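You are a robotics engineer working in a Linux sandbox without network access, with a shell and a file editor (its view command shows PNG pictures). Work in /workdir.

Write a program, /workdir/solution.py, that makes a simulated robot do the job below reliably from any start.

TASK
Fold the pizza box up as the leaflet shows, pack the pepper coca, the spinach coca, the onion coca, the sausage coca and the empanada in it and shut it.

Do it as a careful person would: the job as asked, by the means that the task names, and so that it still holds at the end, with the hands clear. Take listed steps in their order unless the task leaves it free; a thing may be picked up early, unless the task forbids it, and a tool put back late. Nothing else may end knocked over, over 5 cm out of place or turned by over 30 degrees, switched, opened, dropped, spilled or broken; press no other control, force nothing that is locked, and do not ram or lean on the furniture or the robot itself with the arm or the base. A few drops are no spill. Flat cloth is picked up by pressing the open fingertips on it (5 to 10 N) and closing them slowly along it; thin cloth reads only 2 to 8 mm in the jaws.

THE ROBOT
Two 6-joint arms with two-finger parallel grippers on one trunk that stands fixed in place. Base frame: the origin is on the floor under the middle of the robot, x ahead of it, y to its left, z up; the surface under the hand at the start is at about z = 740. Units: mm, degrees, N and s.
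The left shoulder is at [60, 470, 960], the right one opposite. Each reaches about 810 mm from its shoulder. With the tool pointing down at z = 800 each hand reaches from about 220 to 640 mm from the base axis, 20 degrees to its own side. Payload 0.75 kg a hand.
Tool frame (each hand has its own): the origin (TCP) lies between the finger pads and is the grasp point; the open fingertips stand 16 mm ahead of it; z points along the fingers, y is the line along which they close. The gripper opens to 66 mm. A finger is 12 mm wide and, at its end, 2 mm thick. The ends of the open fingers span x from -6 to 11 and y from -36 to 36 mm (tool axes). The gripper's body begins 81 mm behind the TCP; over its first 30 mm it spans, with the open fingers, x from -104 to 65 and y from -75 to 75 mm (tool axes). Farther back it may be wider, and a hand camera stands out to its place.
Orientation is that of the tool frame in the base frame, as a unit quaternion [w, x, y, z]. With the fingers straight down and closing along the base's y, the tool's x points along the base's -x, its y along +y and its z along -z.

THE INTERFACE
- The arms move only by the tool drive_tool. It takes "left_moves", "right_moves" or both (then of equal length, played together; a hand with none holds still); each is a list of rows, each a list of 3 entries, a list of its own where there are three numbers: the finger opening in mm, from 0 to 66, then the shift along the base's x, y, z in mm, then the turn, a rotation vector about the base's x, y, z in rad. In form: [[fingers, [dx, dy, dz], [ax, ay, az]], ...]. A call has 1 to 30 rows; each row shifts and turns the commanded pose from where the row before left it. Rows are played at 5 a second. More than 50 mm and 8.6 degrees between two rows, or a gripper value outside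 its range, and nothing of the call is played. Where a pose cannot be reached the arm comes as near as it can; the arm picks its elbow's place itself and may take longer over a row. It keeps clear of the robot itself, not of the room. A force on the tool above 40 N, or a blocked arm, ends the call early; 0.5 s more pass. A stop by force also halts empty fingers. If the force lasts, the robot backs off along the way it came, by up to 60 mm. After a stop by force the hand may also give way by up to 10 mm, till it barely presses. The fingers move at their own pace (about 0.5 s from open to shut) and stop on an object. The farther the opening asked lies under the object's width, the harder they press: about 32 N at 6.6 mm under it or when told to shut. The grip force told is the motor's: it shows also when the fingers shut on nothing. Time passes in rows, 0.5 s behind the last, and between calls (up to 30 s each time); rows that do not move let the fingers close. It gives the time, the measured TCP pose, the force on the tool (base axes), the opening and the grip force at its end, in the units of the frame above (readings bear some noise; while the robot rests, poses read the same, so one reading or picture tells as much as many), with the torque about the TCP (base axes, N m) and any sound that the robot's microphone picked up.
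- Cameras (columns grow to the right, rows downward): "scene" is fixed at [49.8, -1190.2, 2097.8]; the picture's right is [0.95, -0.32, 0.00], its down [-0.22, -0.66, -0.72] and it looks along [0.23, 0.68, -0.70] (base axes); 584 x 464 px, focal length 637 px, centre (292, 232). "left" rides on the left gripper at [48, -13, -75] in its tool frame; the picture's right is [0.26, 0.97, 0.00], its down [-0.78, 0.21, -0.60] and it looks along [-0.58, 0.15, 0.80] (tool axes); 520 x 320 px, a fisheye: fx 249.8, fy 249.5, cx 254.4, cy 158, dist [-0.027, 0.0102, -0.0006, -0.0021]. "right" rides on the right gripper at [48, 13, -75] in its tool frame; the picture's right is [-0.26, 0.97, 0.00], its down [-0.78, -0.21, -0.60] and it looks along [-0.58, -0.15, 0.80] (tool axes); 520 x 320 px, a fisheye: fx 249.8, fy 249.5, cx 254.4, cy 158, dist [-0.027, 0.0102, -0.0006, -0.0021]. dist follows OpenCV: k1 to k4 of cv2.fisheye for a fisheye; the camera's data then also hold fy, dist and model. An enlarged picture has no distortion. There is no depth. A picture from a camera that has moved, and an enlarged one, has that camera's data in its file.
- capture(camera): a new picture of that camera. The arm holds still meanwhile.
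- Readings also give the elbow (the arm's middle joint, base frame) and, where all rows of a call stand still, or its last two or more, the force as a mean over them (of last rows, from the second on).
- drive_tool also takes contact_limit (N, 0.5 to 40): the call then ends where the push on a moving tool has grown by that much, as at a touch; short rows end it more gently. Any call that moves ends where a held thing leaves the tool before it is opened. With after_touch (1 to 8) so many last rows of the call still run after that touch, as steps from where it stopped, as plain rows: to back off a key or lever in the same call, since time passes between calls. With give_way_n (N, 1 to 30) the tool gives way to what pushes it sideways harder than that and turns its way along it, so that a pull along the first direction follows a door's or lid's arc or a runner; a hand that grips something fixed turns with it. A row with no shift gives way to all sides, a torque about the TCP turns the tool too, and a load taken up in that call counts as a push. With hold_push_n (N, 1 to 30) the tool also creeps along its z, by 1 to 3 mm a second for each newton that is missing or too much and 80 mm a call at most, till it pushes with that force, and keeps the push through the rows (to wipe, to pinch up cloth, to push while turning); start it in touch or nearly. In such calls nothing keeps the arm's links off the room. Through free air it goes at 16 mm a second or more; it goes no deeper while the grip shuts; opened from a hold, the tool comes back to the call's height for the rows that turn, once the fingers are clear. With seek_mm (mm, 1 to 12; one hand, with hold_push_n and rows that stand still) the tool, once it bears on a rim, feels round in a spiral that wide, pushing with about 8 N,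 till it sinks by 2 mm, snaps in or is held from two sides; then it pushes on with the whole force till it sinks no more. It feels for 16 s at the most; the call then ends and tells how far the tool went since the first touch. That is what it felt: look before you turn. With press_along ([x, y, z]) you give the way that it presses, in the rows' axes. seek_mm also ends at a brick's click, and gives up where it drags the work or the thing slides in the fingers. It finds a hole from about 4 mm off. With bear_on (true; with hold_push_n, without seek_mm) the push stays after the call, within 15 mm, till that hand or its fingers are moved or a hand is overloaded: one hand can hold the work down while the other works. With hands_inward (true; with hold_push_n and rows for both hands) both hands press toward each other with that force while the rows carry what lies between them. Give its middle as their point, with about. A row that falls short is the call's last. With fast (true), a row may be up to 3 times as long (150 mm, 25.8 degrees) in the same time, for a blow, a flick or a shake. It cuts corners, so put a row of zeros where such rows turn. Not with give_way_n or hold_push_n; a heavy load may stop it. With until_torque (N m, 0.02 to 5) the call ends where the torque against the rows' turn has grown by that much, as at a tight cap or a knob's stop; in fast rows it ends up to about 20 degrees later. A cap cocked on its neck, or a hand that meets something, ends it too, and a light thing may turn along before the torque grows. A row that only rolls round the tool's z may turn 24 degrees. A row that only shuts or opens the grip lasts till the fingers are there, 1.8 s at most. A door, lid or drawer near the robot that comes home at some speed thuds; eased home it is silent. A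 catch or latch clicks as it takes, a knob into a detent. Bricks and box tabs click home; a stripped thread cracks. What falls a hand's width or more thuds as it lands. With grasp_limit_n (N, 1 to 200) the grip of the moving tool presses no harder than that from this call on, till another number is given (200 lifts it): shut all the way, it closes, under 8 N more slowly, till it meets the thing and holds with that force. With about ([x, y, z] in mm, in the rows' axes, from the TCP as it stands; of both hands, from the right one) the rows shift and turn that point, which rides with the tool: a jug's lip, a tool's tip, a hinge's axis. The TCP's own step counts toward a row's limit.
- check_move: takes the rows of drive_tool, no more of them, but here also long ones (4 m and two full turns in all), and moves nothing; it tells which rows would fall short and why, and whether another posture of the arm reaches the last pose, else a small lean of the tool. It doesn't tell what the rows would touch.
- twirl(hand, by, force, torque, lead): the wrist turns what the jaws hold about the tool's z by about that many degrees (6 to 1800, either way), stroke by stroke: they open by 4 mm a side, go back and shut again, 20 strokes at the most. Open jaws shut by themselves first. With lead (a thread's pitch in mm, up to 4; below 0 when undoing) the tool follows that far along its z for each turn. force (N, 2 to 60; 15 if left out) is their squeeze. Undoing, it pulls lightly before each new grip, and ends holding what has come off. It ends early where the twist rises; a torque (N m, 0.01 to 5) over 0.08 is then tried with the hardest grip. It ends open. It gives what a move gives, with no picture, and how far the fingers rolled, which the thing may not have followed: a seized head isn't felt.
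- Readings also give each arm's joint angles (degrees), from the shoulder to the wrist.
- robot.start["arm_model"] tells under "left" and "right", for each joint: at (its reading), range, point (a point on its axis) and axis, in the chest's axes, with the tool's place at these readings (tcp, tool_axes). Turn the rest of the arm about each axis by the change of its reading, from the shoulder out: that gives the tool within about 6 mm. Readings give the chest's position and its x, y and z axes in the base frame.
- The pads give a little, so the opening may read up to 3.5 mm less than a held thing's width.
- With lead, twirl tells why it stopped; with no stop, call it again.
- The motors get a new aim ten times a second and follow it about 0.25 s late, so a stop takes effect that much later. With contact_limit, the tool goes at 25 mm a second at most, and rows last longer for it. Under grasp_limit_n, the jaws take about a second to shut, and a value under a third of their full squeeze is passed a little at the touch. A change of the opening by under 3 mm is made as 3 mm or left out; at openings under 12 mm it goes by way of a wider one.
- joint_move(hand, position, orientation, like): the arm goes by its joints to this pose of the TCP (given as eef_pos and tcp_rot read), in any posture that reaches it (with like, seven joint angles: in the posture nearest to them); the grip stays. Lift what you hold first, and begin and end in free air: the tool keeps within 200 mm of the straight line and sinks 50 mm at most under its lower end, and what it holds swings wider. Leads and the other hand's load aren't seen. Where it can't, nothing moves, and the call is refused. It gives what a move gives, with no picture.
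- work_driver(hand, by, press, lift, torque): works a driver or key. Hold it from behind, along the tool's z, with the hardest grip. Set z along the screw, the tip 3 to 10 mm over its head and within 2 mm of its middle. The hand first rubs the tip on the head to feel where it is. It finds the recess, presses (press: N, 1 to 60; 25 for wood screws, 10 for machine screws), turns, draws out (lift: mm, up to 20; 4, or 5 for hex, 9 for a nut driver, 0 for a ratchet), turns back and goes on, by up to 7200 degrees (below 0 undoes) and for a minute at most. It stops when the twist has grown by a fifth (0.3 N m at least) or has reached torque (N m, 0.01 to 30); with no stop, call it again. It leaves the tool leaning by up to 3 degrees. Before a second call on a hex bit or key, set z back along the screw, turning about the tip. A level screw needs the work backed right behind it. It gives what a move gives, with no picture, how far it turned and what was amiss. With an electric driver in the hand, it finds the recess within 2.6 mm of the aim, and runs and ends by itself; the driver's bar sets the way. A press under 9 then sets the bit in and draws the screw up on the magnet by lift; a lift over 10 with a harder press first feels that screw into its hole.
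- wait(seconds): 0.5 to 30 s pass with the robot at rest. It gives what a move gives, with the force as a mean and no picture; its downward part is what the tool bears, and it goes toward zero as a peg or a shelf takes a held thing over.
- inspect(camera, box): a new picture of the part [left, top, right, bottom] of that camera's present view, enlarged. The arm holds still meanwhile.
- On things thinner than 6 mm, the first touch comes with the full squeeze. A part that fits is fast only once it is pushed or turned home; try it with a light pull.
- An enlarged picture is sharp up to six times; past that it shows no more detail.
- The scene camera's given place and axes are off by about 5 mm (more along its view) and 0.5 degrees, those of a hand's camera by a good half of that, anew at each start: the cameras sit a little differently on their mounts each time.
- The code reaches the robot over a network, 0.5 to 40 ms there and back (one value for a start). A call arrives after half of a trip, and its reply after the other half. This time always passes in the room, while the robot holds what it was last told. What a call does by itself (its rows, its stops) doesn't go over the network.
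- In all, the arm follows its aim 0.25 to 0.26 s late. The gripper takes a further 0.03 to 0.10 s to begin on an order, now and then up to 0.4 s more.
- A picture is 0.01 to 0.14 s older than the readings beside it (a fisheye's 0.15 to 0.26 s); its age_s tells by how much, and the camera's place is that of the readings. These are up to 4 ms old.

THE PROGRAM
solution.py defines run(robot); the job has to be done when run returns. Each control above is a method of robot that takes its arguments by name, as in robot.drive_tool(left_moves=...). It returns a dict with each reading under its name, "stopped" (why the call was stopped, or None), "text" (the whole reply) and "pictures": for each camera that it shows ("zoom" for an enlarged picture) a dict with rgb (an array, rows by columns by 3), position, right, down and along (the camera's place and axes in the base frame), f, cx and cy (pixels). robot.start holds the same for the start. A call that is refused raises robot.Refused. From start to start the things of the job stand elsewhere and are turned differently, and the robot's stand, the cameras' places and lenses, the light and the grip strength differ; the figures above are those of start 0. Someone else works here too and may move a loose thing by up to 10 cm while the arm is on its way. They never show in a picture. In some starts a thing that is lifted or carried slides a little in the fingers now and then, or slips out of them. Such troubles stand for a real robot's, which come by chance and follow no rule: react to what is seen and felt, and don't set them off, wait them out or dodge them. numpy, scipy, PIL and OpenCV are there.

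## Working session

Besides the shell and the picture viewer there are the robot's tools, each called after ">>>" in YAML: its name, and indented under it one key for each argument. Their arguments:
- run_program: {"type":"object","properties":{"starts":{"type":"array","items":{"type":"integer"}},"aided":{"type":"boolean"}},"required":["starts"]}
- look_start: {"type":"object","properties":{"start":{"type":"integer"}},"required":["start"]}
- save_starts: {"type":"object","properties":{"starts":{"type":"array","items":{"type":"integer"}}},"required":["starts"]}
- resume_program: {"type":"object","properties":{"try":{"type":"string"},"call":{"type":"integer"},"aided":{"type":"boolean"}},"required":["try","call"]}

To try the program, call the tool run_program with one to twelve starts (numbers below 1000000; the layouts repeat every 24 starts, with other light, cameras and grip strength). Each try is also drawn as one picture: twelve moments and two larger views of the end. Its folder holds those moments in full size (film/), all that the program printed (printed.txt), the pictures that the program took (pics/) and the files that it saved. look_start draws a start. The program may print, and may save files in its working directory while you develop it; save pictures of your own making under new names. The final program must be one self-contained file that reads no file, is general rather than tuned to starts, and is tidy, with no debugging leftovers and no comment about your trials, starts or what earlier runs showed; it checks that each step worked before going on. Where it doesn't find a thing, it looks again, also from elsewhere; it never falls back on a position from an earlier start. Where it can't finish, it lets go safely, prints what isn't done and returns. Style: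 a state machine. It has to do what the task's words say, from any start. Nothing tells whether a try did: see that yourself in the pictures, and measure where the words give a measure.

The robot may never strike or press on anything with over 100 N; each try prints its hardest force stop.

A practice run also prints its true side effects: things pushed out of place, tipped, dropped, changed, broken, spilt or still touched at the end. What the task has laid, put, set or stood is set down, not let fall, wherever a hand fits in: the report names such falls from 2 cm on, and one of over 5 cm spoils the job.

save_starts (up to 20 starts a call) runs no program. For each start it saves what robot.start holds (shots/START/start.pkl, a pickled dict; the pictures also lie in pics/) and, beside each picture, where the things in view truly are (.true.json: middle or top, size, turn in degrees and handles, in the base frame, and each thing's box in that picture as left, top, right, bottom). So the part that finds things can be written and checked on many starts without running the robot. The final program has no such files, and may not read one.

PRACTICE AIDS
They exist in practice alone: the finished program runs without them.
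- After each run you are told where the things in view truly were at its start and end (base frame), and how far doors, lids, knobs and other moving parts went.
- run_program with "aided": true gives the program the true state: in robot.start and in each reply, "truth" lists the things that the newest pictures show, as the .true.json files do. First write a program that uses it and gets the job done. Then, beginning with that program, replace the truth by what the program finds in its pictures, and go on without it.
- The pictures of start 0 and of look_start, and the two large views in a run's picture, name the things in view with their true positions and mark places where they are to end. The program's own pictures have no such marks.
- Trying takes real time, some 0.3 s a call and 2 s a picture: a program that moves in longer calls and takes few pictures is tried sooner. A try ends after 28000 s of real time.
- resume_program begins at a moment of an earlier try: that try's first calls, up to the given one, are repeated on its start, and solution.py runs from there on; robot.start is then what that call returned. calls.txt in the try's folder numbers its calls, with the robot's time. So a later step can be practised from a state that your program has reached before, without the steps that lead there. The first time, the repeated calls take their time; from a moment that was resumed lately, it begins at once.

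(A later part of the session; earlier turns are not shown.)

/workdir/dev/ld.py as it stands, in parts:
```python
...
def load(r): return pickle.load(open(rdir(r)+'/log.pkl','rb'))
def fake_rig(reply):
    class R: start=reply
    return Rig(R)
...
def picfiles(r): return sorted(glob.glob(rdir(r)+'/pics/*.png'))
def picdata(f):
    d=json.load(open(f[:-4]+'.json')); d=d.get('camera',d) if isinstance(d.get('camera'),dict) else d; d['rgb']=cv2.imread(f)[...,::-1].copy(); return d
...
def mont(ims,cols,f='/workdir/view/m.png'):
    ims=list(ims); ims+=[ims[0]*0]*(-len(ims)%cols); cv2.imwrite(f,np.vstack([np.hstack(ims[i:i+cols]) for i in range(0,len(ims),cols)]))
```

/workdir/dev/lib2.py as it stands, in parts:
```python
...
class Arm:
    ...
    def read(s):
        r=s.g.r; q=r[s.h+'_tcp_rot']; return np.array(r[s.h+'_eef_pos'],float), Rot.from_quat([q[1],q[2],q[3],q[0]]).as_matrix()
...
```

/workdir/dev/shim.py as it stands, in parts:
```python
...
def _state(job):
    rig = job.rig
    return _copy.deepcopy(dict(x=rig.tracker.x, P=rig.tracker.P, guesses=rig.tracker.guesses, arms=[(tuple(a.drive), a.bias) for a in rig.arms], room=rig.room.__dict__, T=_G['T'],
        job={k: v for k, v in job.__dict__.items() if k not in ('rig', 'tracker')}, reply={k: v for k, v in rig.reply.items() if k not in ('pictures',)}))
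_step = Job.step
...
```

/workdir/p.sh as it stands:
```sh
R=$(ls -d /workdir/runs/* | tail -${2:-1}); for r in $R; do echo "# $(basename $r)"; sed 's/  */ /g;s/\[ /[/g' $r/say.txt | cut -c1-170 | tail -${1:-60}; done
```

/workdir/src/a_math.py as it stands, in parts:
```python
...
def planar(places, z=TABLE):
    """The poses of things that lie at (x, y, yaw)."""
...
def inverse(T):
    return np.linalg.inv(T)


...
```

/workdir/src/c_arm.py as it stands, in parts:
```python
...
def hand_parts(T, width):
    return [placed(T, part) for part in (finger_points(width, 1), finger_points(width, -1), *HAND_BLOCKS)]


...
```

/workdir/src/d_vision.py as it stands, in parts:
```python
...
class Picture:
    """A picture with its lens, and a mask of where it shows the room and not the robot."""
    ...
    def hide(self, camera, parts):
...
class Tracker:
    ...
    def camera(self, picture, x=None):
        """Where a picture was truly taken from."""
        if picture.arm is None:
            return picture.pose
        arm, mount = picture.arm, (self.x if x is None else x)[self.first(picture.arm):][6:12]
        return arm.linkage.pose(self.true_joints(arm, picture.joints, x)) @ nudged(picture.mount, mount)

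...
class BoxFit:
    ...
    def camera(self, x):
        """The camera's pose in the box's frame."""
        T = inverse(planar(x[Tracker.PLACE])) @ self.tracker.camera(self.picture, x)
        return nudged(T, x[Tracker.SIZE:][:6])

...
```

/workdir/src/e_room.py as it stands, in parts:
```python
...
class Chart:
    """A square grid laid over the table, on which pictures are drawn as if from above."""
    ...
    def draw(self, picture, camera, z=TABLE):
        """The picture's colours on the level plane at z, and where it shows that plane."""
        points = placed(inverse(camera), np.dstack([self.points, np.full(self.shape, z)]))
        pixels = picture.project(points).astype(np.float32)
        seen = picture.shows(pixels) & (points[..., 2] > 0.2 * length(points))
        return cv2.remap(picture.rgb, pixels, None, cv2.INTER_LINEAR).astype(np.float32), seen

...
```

>>> run_program:
  starts: [1,3,8,14,17,22]
  aided: true

```text
start 1: the program crashed; ended at 66 s after 46 calls; force stops 0; side effects: none; picture: runs/083_start1/film.png
truly, at the start (base frame, mm): pizza box middle [440.0, 31.0, 741.0], turned 163.0 degrees; pepper coca middle [278.0, 343.0, 760.0], turned -92.0 degrees; pizza box inside top [440.0, 29.0, 743.0], turned 163.0 degrees; spinach coca middle [363.0, 348.0, 760.0], turned -93.0 degrees; onion coca middle [448.0, 353.0, 760.0], turned -83.0 degrees; sausage coca middle [459.0, -380.0, 760.0], turned 130.0 degrees; empanada middle [394.0, -434.0, 760.0], turned 133.0 degrees; pizza box inner wall middle [492.0, 198.0, 741.0], turned to -0.0 degrees (shut 90.0, open 0.0); pizza box right front ear middle [354.0, 181.0, 741.0], turned to -0.0 degrees (shut 90.0, open 0.0); pizza box wall top middle [484.0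, 171.0, 741.0], turned to -0.0 degrees (shut 90.0, open 0.0); pizza box front wall middle [475.0, 143.0, 741.0], turned to -0.0 degrees (shut 90.0, open 0.0); serving board middle [363.0, 348.0, 745.0], turned -87.0 degrees; pizza box back wall middle [405.0, -81.0, 741.0], turned to -0.0 degrees (shut 90.0, open 0.0); pizza box lid middle [372.0, -188.0, 741.0], turned to 0.0 degrees (shut 90.0, open 0.0); pizza box right back ear middle [284.0, -43.0, 741.0], turned to 0.0 degrees (shut 90.0, open 0.0); pizza box right lid wing middle [259.0, -156.0, 741.0], turned to 0.0 degrees (shut 90.0, open 0.0)
truly, at the end (base frame, mm): pizza box middle [440.0, 31.0, 741.0], turned 163.0 degrees; pizza box inside top [440.0, 29.0, 743.0], turned 163.0 degrees; spinach coca middle [363.0, 348.0, 760.0], turned -93.0 degrees; onion coca middle [448.0, 353.0, 760.0], turned -83.0 degrees; sausage coca middle [459.0, -380.0, 760.0], turned 130.0 degrees; empanada middle [394.0, -434.0, 760.0], turned 133.0 degrees; serving board middle [427.0, -407.0, 745.0], turned 130.0 degrees; serving board middle [363.0, 348.0, 745.0], turned -87.0 degrees; pizza box lid flap middle [340.0, -290.0, 741.0], turned to 0.0 degrees (shut 90.0, open 0.0); pizza box inner wall middle [492.0, 198.0, 741.0], turned to -0.0 degrees (shut 90.0, open 0.0); pizza box wall top middle [484.0, 171.0, 741.0], turned to -0.0 degrees (shut 90.0, open 0.0); pizza box right front ear middle [354.0, 181.0, 741.0], turned to -0.0 degrees (shut 90.0, open 0.0); pizza box front wall middle [475.0, 143.0, 741.0], turned to -0.0 degrees (shut 90.0, open 0.0); pizza box left lid wing middle [482.0, -226.0, 741.0], turned to 0.0 degrees (shut 90.0, open 0.0); pizza box lid middle [372.0, -188.0, 741.0], turned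 to 0.0 degrees (shut 90.0, open 0.0); pizza box left front ear middle [596.0, 105.0, 741.0], turned to -0.0 degrees (shut 90.0, open 0.0)
truly, parts that move: pizza box inner wall turns from 90 (shut) to 0 (open) degrees: -0 at the start, -0 to -0 on the way, -0 at the end; pizza box right front ear turns from 90 (shut) to 0 (open) degrees: -0 at the start, -0 to -0 on the way, -0 at the end; pizza box wall top turns from 90 (shut) to 0 (open) degrees: -0 at the start, -0 to -0 on the way, -0 at the end; pizza box front wall turns from 90 (shut) to 0 (open) degrees: -0 at the start, -0 to -0 on the way, -0 at the end; pizza box back wall turns from 90 (shut) to 0 (open) degrees: -0 at the start, -0 to -0 on the way, -0 at the end; pizza box lid turns from 90 (shut) to 0 (open) degrees: 0 at the start, 0 to 0 on the way, 0 at the end; pizza box right back ear turns from 90 (shut) to 0 (open) degrees: 0 at the start, 0 to 0 on the way, 0 at the end; pizza box right lid wing turns from 90 (shut) to 0 (open) degrees: 0 at the start, 0 to 0 on the way, 0 at the end
Traceback (most recent call last):
  File "solution.py", line 2271, in run
    _pk.dump((_LOG, _LOOKS), open('log.pkl', 'wb')); _pk.dump(_MARKS, open('marks.pkl', 'wb')); open('say.txt', 'w').write('\n'.join(_TXT) + '\n'); print(' ' * 1700)
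                                                     ~~~~~~~~^^^^^^^^^^^^^^^^^^^^^^^^^^^^^^^^^
AttributeError: Can't get local object 'PATCH.<locals>.foods'

start 3: the program crashed; ended at 68 s after 46 calls; force stops 0; side effects: none; picture: runs/083_start3/film.png
truly, at the start (base frame, mm): pizza box middle [367.0, -36.0, 741.0], turned 176.0 degrees; pepper coca middle [501.0, 427.0, 760.0], turned 127.0 degrees; pizza box inside top [367.0, -38.0, 743.0], turned 176.0 degrees; spinach coca middle [438.0, 370.0, 760.0], turned 126.0 degrees; onion coca middle [375.0, 312.0, 760.0], turned 136.0 degrees; sausage coca middle [334.0, -503.0, 760.0], turned -132.0 degrees; empanada middle [397.0, -560.0, 760.0], turned -129.0 degrees; pizza box inner wall middle [381.0, 138.0, 741.0], turned to -0.0 degrees (shut 90.0, open 0.0); pizza box wall top middle [379.0, 109.0, 741.0], turned to -0.0 degrees (shut 90.0, open 0.0); pizza box front wall middle [376.0, 80.0, 741.0], turned to -0.0 degrees (shut 90.0, open 0.0); pizza box left front ear middle [503.0, 71.0, 741.0], turned to -0.0 degrees (shut 90.0, open 0.0); pizza box right front ear middle [250.0, 90.0, 741.0], turned to -0.0 degrees (shut 90.0, open 0.0); pizza box left side middle [494.0, -46.0, 741.0], turned to 0.0 degrees (shut 90.0, open 0.0); pizza box back wall middle [358.0, -153.0, 741.0], turned to -0.0 degrees (shut 90.0, open 0.0); pizza box lid middle [350.0, -265.0, 741.0], turned to 0.0 degrees (shut 90.0, open 0.0); pizza box right side middle [240.0, -27.0, 741.0], turned to 0.0 degrees (shut 90.0, open 0.0)
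truly, at the end (base frame, mm): pizza box middle [367.0, -36.0, 741.0], turned 176.0 degrees; pepper coca middle [501.0, 427.0, 760.0], turned 127.0 degrees; pizza box inside top [367.0, -38.0, 743.0], turned 176.0 degrees; spinach coca middle [438.0, 370.0, 760.0], turned 126.0 degrees; onion coca middle [375.0, 312.0, 760.0], turned 136.0 degrees; sausage coca middle [334.0, -503.0, 760.0], turned -132.0 degrees; empanada middle [397.0, -560.0, 760.0], turned -129.0 degrees; serving board middle [366.0, -532.0, 745.0], turned -132.0 degrees; serving board middle [438.0, 370.0, 745.0], turned 132.0 degrees; pizza box inner wall middle [381.0, 138.0, 741.0], turned to -0.0 degrees (shut 90.0, open 0.0); pizza box lid flap middle [341.0, -372.0, 741.0], turned to 0.0 degrees (shut 90.0, open 0.0); pizza box wall top middle [379.0, 109.0, 741.0], turned to -0.0 degrees (shut 90.0, open 0.0); pizza box front wall middle [376.0, 80.0, 741.0], turned to -0.0 degrees (shut 90.0, open 0.0); pizza box right front ear middle [250.0, 90.0, 741.0], turned to -0.0 degrees (shut 90.0, open 0.0); pizza box left front ear middle [503.0, 71.0, 741.0], turned to -0.0 degrees (shut 90.0, open 0.0); pizza box left lid wing middle [466.0, -277.0, 741.0], turned to 0.0 degrees (shut 90.0, open 0.0)
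truly, parts that move: pizza box inner wall turns from 90 (shut) to 0 (open) degrees: -0 at the start, -0 to -0 on the way, -0 at the end; pizza box wall top turns from 90 (shut) to 0 (open) degrees: -0 at the start, -0 to -0 on the way, -0 at the end; pizza box front wall turns from 90 (shut) to 0 (open) degrees: -0 at the start, -0 to -0 on the way, -0 at the end; pizza box left front ear turns from 90 (shut) to 0 (open) degrees: -0 at the start, -0 to -0 on the way, -0 at the end; pizza box right front ear turns from 90 (shut) to 0 (open) degrees: -0 at the start, -0 to -0 on the way, -0 at the end; pizza box left side turns from 90 (shut) to 0 (open) degrees: 0 at the start, 0 to 0 on the way, 0 at the end; pizza box back wall turns from 90 (shut) to 0 (open) degrees: -0 at the start, -0 to -0 on the way, -0 at the end; pizza box lid turns from 90 (shut) to 0 (open) degrees: 0 at the start, 0 to 0 on the way, 0 at the end
Traceback (most recent call last):
  File "solution.py", line 2271, in run
    _pk.dump((_LOG, _LOOKS), open('log.pkl', 'wb')); _pk.dump(_MARKS, open('marks.pkl', 'wb')); open('say.txt', 'w').write('\n'.join(_TXT) + '\n'); print(' ' * 1700)
                                                     ~~~~~~~~^^^^^^^^^^^^^^^^^^^^^^^^^^^^^^^^^
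AttributeError: Can't get local object 'PATCH.<locals>.foods'

start 8: the program crashed; ended at 69 s after 46 calls; force stops 0; side effects: none; picture: runs/083_start8/film.png
truly, at the start (base frame, mm): pizza box middle [334.0, -25.0, 741.0], turned 140.0 degrees; pepper coca middle [450.0, 453.0, 760.0], turned 177.0 degrees; pizza box inside top [333.0, -26.0, 743.0], turned 140.0 degrees; spinach coca middle [453.0, 368.0, 760.0], turned 176.0 degrees; onion coca middle [456.0, 283.0, 760.0], turned -174.0 degrees; sausage coca middle [292.0, -506.0, 760.0], turned -113.0 degrees; empanada middle [371.0, -539.0, 760.0], turned -110.0 degrees; pizza box right front ear middle [312.0, 147.0, 741.0], turned to -0.0 degrees (shut 90.0, open 0.0); pizza box left back ear middle [357.0, -196.0, 741.0], turned to 0.0 degrees (shut 90.0, open 0.0); pizza box back wall middle [259.0, -114.0, 741.0], turned to -0.0 degrees (shut 90.0, open 0.0); pizza box inner wall middle [446.0, 109.0, 741.0], turned to -0.0 degrees (shut 90.0, open 0.0); pizza box wall top middle [428.0, 88.0, 741.0], turned to -0.0 degrees (shut 90.0, open 0.0); pizza box left side middle [432.0, -106.0, 741.0], turned to 0.0 degrees (shut 90.0, open 0.0); pizza box front wall middle [409.0, 65.0, 741.0], turned to -0.0 degrees (shut 90.0, open 0.0); pizza box left lid wing middle [275.0, -278.0, 741.0], turned to 0.0 degrees (shut 90.0, open 0.0); pizza box lid middle [187.0, -200.0, 741.0], turned to -0.0 degrees (shut 90.0, open 0.0)
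truly, at the end (base frame, mm): pizza box middle [334.0, -25.0, 741.0], turned 140.0 degrees; pepper coca middle [450.0, 453.0, 760.0], turned 177.0 degrees; pizza box inside top [333.0, -26.0, 743.0], turned 140.0 degrees; spinach coca middle [453.0, 368.0, 760.0], turned 176.0 degrees; onion coca middle [456.0, 283.0, 760.0], turned -174.0 degrees; sausage coca middle [292.0, -506.0, 760.0], turned -113.0 degrees; empanada middle [371.0, -539.0, 760.0], turned -110.0 degrees; serving board middle [332.0, -523.0, 745.0], turned -113.0 degrees; serving board middle [453.0, 368.0, 745.0], turned -178.0 degrees; pizza box inner wall middle [446.0, 109.0, 741.0], turned to -0.0 degrees (shut 90.0, open 0.0); pizza box wall top middle [428.0, 88.0, 741.0], turned to -0.0 degrees (shut 90.0, open 0.0); pizza box right front ear middle [312.0, 147.0, 741.0], turned to -0.0 degrees (shut 90.0, open 0.0); pizza box front wall middle [409.0, 65.0, 741.0], turned to -0.0 degrees (shut 90.0, open 0.0); pizza box left lid wing middle [275.0, -278.0, 741.0], turned to 0.0 degrees (shut 90.0, open 0.0); pizza box left front ear middle [507.0, -16.0, 741.0], turned to -0.0 degrees (shut 90.0, open 0.0); pizza box right side middle [237.0, 57.0, 741.0], turned to 0.0 degrees (shut 90.0, open 0.0)
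truly, parts that move: pizza box right front ear turns from 90 (shut) to 0 (open) degrees: -0 at the start, -0 to -0 on the way, -0 at the end; pizza box left back ear turns from 90 (shut) to 0 (open) degrees: 0 at the start, 0 to 0 on the way, 0 at the end; pizza box back wall turns from 90 (shut) to 0 (open) degrees: -0 at the start, -0 to -0 on the way, -0 at the end; pizza box inner wall turns from 90 (shut) to 0 (open) degrees: -0 at the start, -0 to -0 on the way, -0 at the end; pizza box wall top turns from 90 (shut) to 0 (open) degrees: -0 at the start, -0 to -0 on the way, -0 at the end; pizza box left side turns from 90 (shut) to 0 (open) degrees: 0 at the start, 0 to 0 on the way, 0 at the end; pizza box front wall turns from 90 (shut) to 0 (open) degrees: -0 at the start, -0 to -0 on the way, -0 at the end; pizza box left lid wing turns from 90 (shut) to 0 (open) degrees: 0 at the start, 0 to 0 on the way, 0 at the end
Traceback (most recent call last):
  File "solution.py", line 2271, in run
    _pk.dump((_LOG, _LOOKS), open('log.pkl', 'wb')); _pk.dump(_MARKS, open('marks.pkl', 'wb')); open('say.txt', 'w').write('\n'.join(_TXT) + '\n'); print(' ' * 1700)
                                                     ~~~~~~~~^^^^^^^^^^^^^^^^^^^^^^^^^^^^^^^^^
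AttributeError: Can't get local object 'PATCH.<locals>.foods'

start 14: the program crashed; ended at 68 s after 46 calls; force stops 0; side effects: none; picture: runs/083_start14/film.png
truly, at the start (base frame, mm): pizza box middle [464.0, -64.0, 741.0], turned 12.0 degrees; pepper coca middle [549.0, 326.0, 760.0], turned -46.0 degrees; pizza box inside top [464.0, -62.0, 743.0], turned 12.0 degrees; spinach coca middle [605.0, 390.0, 760.0], turned -47.0 degrees; onion coca middle [660.0, 454.0, 760.0], turned -37.0 degrees; sausage coca middle [555.0, -469.0, 760.0], turned -70.0 degrees; empanada middle [635.0, -441.0, 760.0], turned -67.0 degrees; pizza box left front ear middle [365.0, -205.0, 741.0], turned to -0.0 degrees (shut 90.0, open 0.0); pizza box left side middle [340.0, -90.0, 741.0], turned to 0.0 degrees (shut 90.0, open 0.0); pizza box front wall middle [489.0, -178.0, 741.0], turned to -0.0 degrees (shut 90.0, open 0.0); pizza box wall top middle [495.0, -206.0, 741.0], turned to -0.0 degrees (shut 90.0, open 0.0); pizza box inner wall middle [501.0, -234.0, 741.0], turned to -0.0 degrees (shut 90.0, open 0.0); pizza box left lid wing middle [300.0, 139.0, 741.0], turned to 0.0 degrees (shut 90.0, open 0.0); pizza box left back ear middle [315.0, 24.0, 741.0], turned to 0.0 degrees (shut 90.0, open 0.0); pizza box lid middle [415.0, 161.0, 741.0], turned to 0.0 degrees (shut 90.0, open 0.0); pizza box right front ear middle [613.0, -151.0, 741.0], turned to -0.0 degrees (shut 90.0, open 0.0)
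truly, at the end (base frame, mm): pizza box middle [464.0, -64.0, 741.0], turned 12.0 degrees; pepper coca middle [549.0, 326.0, 760.0], turned -46.0 degrees; pizza box inside top [464.0, -62.0, 743.0], turned 12.0 degrees; spinach coca middle [605.0, 390.0, 760.0], turned -47.0 degrees; onion coca middle [660.0, 454.0, 760.0], turned -37.0 degrees; sausage coca middle [555.0, -469.0, 760.0], turned -70.0 degrees; empanada middle [635.0, -441.0, 760.0], turned -67.0 degrees; serving board middle [595.0, -455.0, 745.0], turned -71.0 degrees; serving board middle [605.0, 390.0, 745.0], turned -41.0 degrees; pizza box inner wall middle [501.0, -234.0, 741.0], turned to -0.0 degrees (shut 90.0, open 0.0); pizza box wall top middle [495.0, -206.0, 741.0], turned to -0.0 degrees (shut 90.0, open 0.0); pizza box right lid wing middle [529.0, 189.0, 741.0], turned to 0.0 degrees (shut 90.0, open 0.0); pizza box right front ear middle [613.0, -151.0, 741.0], turned to -0.0 degrees (shut 90.0, open 0.0); pizza box front wall middle [489.0, -178.0, 741.0], turned to -0.0 degrees (shut 90.0, open 0.0); pizza box lid flap middle [392.0, 266.0, 741.0], turned to 0.0 degrees (shut 90.0, open 0.0); pizza box left front ear middle [365.0, -205.0, 741.0], turned to -0.0 degrees (shut 90.0, open 0.0)
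truly, parts that move: pizza box left front ear turns from 90 (shut) to 0 (open) degrees: -0 at the start, -0 to -0 on the way, -0 at the end; pizza box left side turns from 90 (shut) to 0 (open) degrees: 0 at the start, 0 to 0 on the way, 0 at the end; pizza box front wall turns from 90 (shut) to 0 (open) degrees: -0 at the start, -0 to -0 on the way, -0 at the end; pizza box wall top turns from 90 (shut) to 0 (open) degrees: -0 at the start, -0 to -0 on the way, -0 at the end; pizza box inner wall turns from 90 (shut) to 0 (open) degrees: -0 at the start, -0 to -0 on the way, -0 at the end; pizza box left lid wing turns from 90 (shut) to 0 (open) degrees: 0 at the start, 0 to 0 on the way, 0 at the end; pizza box left back ear turns from 90 (shut) to 0 (open) degrees: 0 at the start, 0 to 0 on the way, 0 at the end; pizza box lid turns from 90 (shut) to 0 (open) degrees: 0 at the start, 0 to 0 on the way, 0 at the end
Traceback (most recent call last):
  File "solution.py", line 2271, in run
    _pk.dump((_LOG, _LOOKS), open('log.pkl', 'wb')); _pk.dump(_MARKS, open('marks.pkl', 'wb')); open('say.txt', 'w').write('\n'.join(_TXT) + '\n'); print(' ' * 1700)
                                                     ~~~~~~~~^^^^^^^^^^^^^^^^^^^^^^^^^^^^^^^^^
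AttributeError: Can't get local object 'PATCH.<locals>.foods'

start 17: the program crashed; ended at 66 s after 46 calls; force stops 0; side effects: none; picture: runs/083_start17/film.png
truly, at the start (base frame, mm): pizza box middle [361.0, 121.0, 741.0], turned -178.0 degrees; pepper coca middle [520.0, 434.0, 760.0], turned 47.0 degrees; pizza box inside top [361.0, 119.0, 743.0], turned -178.0 degrees; spinach coca middle [454.0, 487.0, 760.0], turned 46.0 degrees; onion coca middle [387.0, 539.0, 760.0], turned 56.0 degrees; sausage coca middle [410.0, -476.0, 760.0], turned -46.0 degrees; empanada middle [472.0, -417.0, 760.0], turned -43.0 degrees; pizza box inner wall middle [354.0, 295.0, 741.0], turned to -0.0 degrees (shut 90.0, open 0.0); pizza box wall top middle [355.0, 267.0, 741.0], turned to -0.0 degrees (shut 90.0, open 0.0); pizza box front wall middle [356.0, 238.0, 741.0], turned to -0.0 degrees (shut 90.0, open 0.0); pizza box left front ear middle [483.0, 244.0, 741.0], turned to -0.0 degrees (shut 90.0, open 0.0); serving board middle [454.0, 487.0, 745.0], turned 52.0 degrees; pizza box right front ear middle [229.0, 233.0, 741.0], turned to -0.0 degrees (shut 90.0, open 0.0); pizza box left side middle [488.0, 126.0, 741.0], turned to 0.0 degrees (shut 90.0, open 0.0); pizza box right lid wing middle [253.0, -116.0, 741.0], turned to 0.0 degrees (shut 90.0, open 0.0); pizza box right back ear middle [239.0, -1.0, 741.0], turned to 0.0 degrees (shut 90.0, open 0.0)
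truly, at the end (base frame, mm): pizza box middle [361.0, 121.0, 741.0], turned -178.0 degrees; pepper coca middle [520.0, 434.0, 760.0], turned 47.0 degrees; pizza box inside top [361.0, 119.0, 743.0], turned -178.0 degrees; spinach coca middle [454.0, 487.0, 760.0], turned 46.0 degrees; onion coca middle [387.0, 539.0, 760.0], turned 56.0 degrees; sausage coca middle [410.0, -476.0, 760.0], turned -46.0 degrees; empanada middle [472.0, -417.0, 760.0], turned -43.0 degrees; serving board middle [441.0, -446.0, 745.0], turned -46.0 degrees; serving board middle [454.0, 487.0, 745.0], turned 52.0 degrees; pizza box lid flap middle [375.0, -216.0, 741.0], turned to 0.0 degrees (shut 90.0, open 0.0); pizza box inner wall middle [354.0, 295.0, 741.0], turned to -0.0 degrees (shut 90.0, open 0.0); pizza box wall top middle [355.0, 267.0, 741.0], turned to -0.0 degrees (shut 90.0, open 0.0); pizza box front wall middle [356.0, 238.0, 741.0], turned to -0.0 degrees (shut 90.0, open 0.0); pizza box left front ear middle [483.0, 244.0, 741.0], turned to -0.0 degrees (shut 90.0, open 0.0); pizza box left lid wing middle [487.0, -107.0, 741.0], turned to 0.0 degrees (shut 90.0, open 0.0); pizza box lid middle [370.0, -108.0, 741.0], turned to 0.0 degrees (shut 90.0, open 0.0)
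truly, parts that move: pizza box inner wall turns from 90 (shut) to 0 (open) degrees: -0 at the start, -0 to -0 on the way, -0 at the end; pizza box wall top turns from 90 (shut) to 0 (open) degrees: -0 at the start, -0 to -0 on the way, -0 at the end; pizza box front wall turns from 90 (shut) to 0 (open) degrees: -0 at the start, -0 to -0 on the way, -0 at the end; pizza box left front ear turns from 90 (shut) to 0 (open) degrees: -0 at the start, -0 to -0 on the way, -0 at the end; pizza box right front ear turns from 90 (shut) to 0 (open) degrees: -0 at the start, -0 to -0 on the way, -0 at the end; pizza box left side turns from 90 (shut) to 0 (open) degrees: 0 at the start, 0 to 0 on the way, 0 at the end; pizza box right lid wing turns from 90 (shut) to 0 (open) degrees: 0 at the start, 0 to 0 on the way, 0 at the end; pizza box right back ear turns from 90 (shut) to 0 (open) degrees: 0 at the start, 0 to 0 on the way, 0 at the end
Traceback (most recent call last):
  File "solution.py", line 2271, in run
    _pk.dump((_LOG, _LOOKS), open('log.pkl', 'wb')); _pk.dump(_MARKS, open('marks.pkl', 'wb')); open('say.txt', 'w').write('\n'.join(_TXT) + '\n'); print(' ' * 1700)
                                                     ~~~~~~~~^^^^^^^^^^^^^^^^^^^^^^^^^^^^^^^^^
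AttributeError: Can't get local object 'PATCH.<locals>.foods'

start 22: the program crashed; ended at 70 s after 46 calls; force stops 0; side effects: none; picture: runs/083_start22/film.png
truly, at the start (base frame, mm): pizza box middle [345.0, -8.0, 741.0], turned 156.0 degrees; pepper coca middle [596.0, 241.0, 760.0], turned 56.0 degrees; pizza box inside top [344.0, -10.0, 743.0], turned 156.0 degrees; spinach coca middle [522.0, 283.0, 760.0], turned 55.0 degrees; onion coca middle [448.0, 324.0, 760.0], turned 65.0 degrees; sausage coca middle [531.0, -549.0, 760.0], turned -31.0 degrees; empanada middle [575.0, -476.0, 760.0], turned -28.0 degrees; pizza box right front ear middle [278.0, 151.0, 741.0], turned to -0.0 degrees (shut 90.0, open 0.0); pizza box front wall middle [394.0, 98.0, 741.0], turned to -0.0 degrees (shut 90.0, open 0.0); pizza box wall top middle [406.0, 125.0, 741.0], turned to -0.0 degrees (shut 90.0, open 0.0); pizza box inner wall middle [417.0, 151.0, 741.0], turned to -0.0 degrees (shut 90.0, open 0.0); pizza box right side middle [229.0, 44.0, 741.0], turned to 0.0 degrees (shut 90.0, open 0.0); pizza box back wall middle [297.0, -115.0, 741.0], turned to -0.0 degrees (shut 90.0, open 0.0); pizza box left back ear middle [413.0, -167.0, 741.0], turned to 0.0 degrees (shut 90.0, open 0.0); pizza box left front ear middle [509.0, 46.0, 741.0], turned to -0.0 degrees (shut 90.0, open 0.0); pizza box lid middle [250.0, -217.0, 741.0], turned to -0.0 degrees (shut 90.0, open 0.0)
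truly, at the end (base frame, mm): pizza box middle [345.0, -8.0, 741.0], turned 156.0 degrees; pepper coca middle [596.0, 241.0, 760.0], turned 56.0 degrees; pizza box inside top [344.0, -10.0, 743.0], turned 156.0 degrees; spinach coca middle [522.0, 283.0, 760.0], turned 55.0 degrees; onion coca middle [448.0, 324.0, 760.0], turned 65.0 degrees; sausage coca middle [531.0, -549.0, 760.0], turned -31.0 degrees; empanada middle [575.0, -476.0, 760.0], turned -28.0 degrees; serving board middle [553.0, -512.0, 745.0], turned -31.0 degrees; serving board middle [522.0, 283.0, 745.0], turned 61.0 degrees; pizza box inner wall middle [417.0, 151.0, 741.0], turned to -0.0 degrees (shut 90.0, open 0.0); pizza box wall top middle [406.0, 125.0, 741.0], turned to -0.0 degrees (shut 90.0, open 0.0); pizza box front wall middle [394.0, 98.0, 741.0], turned to -0.0 degrees (shut 90.0, open 0.0); pizza box right front ear middle [278.0, 151.0, 741.0], turned to -0.0 degrees (shut 90.0, open 0.0); pizza box left lid wing middle [356.0, -269.0, 741.0], turned to 0.0 degrees (shut 90.0, open 0.0); pizza box leaflet middle [715.0, -173.0, 873.0], turned -90.0 degrees; pizza box left back ear middle [413.0, -167.0, 741.0], turned to 0.0 degrees (shut 90.0, open 0.0)
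truly, parts that move: pizza box right front ear turns from 90 (shut) to 0 (open) degrees: -0 at the start, -0 to -0 on the way, -0 at the end; pizza box front wall turns from 90 (shut) to 0 (open) degrees: -0 at the start, -0 to -0 on the way, -0 at the end; pizza box wall top turns from 90 (shut) to 0 (open) degrees: -0 at the start, -0 to -0 on the way, -0 at the end; pizza box inner wall turns from 90 (shut) to 0 (open) degrees: -0 at the start, -0 to -0 on the way, -0 at the end; pizza box right side turns from 90 (shut) to 0 (open) degrees: 0 at the start, 0 to 0 on the way, 0 at the end; pizza box back wall turns from 90 (shut) to 0 (open) degrees: -0 at the start, -0 to -0 on the way, -0 at the end; pizza box left back ear turns from 90 (shut) to 0 (open) degrees: 0 at the start, 0 to 0 on the way, 0 at the end; pizza box left front ear turns from 90 (shut) to 0 (open) degrees: -0 at the start, -0 to -0 on the way, -0 at the end
Traceback (most recent call last):
  File "solution.py", line 2271, in run
    _pk.dump((_LOG, _LOOKS), open('log.pkl', 'wb')); _pk.dump(_MARKS, open('marks.pkl', 'wb')); open('say.txt', 'w').write('\n'.join(_TXT) + '\n'); print(' ' * 1700)
                                                     ~~~~~~~~^^^^^^^^^^^^^^^^^^^^^^^^^^^^^^^^^
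AttributeError: Can't get local object 'PATCH.<locals>.foods'
```

```bash
cd /workdir; sh p.sh 4 6; python3 - <<'E'
exec(open('/workdir/dev/ld.py').read())
ims=[]
for r in ('083_start1','083_start14','083_start22'):
    F=picfiles(r+'/' if 0 else '/workdir/runs/'+r)[-10:]
    ims+=[cv2.imread(F[k]) for k in (2,3,6,9)]
mont([cv2.resize(i,None,fx=.9,fy=.9) for i in ims],4)
E
```

```text
# 083_start1
# 083_start14
# 083_start17
# 083_start22
# 083_start3
# 083_start8sed: can't read /workdir/runs/083_start1/say.txt: No such file or directory
sed: can't read /workdir/runs/083_start14/say.txt: No such file or directory
sed: can't read /workdir/runs/083_start17/say.txt: No such file or directory
sed: can't read /workdir/runs/083_start22/say.txt: No such file or directory
sed: can't read /workdir/runs/083_start3/say.txt: No such file or directory
sed: can't read /workdir/runs/083_start8/say.txt: No such file or directory
```

View /workdir/view/m.png

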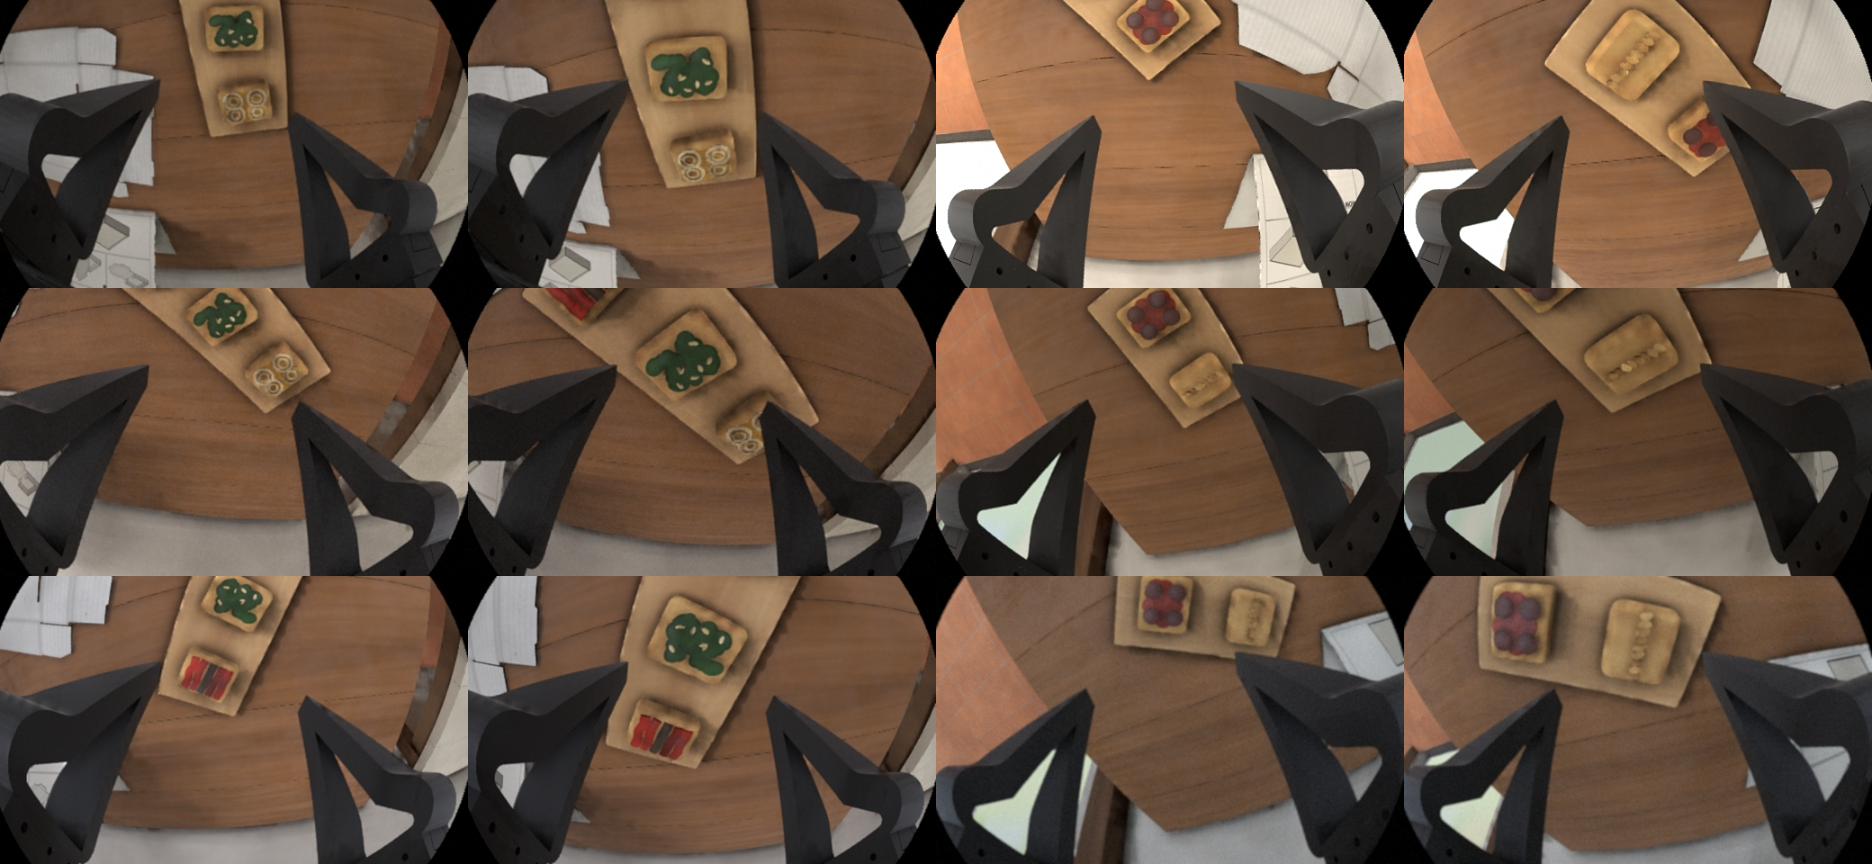

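```bash
cd /workdir; sed -i "s/if k not in ('rig', 'tracker')}/if k not in ('rig', 'tracker') and not callable(v)}/" dev/shim.py; cat >> dev/ld.py <<'E'
def captures(r,first=0):
    "(log entry, Picture, camera, rig) for each capture of a run"
    L,K=load(r); rig=fake_rig(pickle.load(open('/workdir/shots/0/start.pkl','rb'))); F=[f for f in picfiles(r) if not f.split('/')[-1].startswith('000')]
    C=[l for l in L if l['what']=='capture']; F=F[-len(C):]; i=0; foods={}
    for l in L:
        if 'left_eef_pos' in l['r']: rig.reply=l['r']
        if l['what']!='capture': continue
        f=F[i]; i+=1
        if l['n']<first: continue
        rig.tracker.x=l['x'].copy(); arm=rig.arms['right' in f[-10:]]; p=Picture(picdata(f),arm); p.file=f; cam=rig.tracker.camera(p)
        p.hide(cam,hand_parts(arm.pose,arm.width)[:2]); yield l,p,cam,rig
E
cat > dev/t_food.py <<'E'
exec(open('/workdir/dev/ld.py').read())
ims=[]; names=('pepper coca','spinach coca','onion coca','sausage coca','empanada')
for s in (1,3,8,14,17,22):
    for i,(l,p,cam,rig) in enumerate(captures(f'/workdir/runs/083_start{s}',27)):
        if i%2==0: continue
        t=l['foods'][names[i//2]]; T=planar([*t['centre'][:2],t['yaw']],764)
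        rgb,seen=Chart((-40,-35),(80,70),.5).draw(p,inverse(T)@cam,0); im=np.uint8(rgb[...,::-1]); ch=np.log(rgb.max(2)-rgb.min(2)+15); g=np.uint8(np.clip((ch-3.6)*190,0,255))
        both=np.hstack([im,np.dstack([g]*3)])
        for dx in (0,140):
            for a,b in ((24,24),(116,24),(24,136),(116,136)): cv2.circle(both,(a+dx,b),1,(255,0,0),-1)
        ims.append(both)
mont(ims,5)
E
python3 dev/t_food.py
```

```text
(no output)
```

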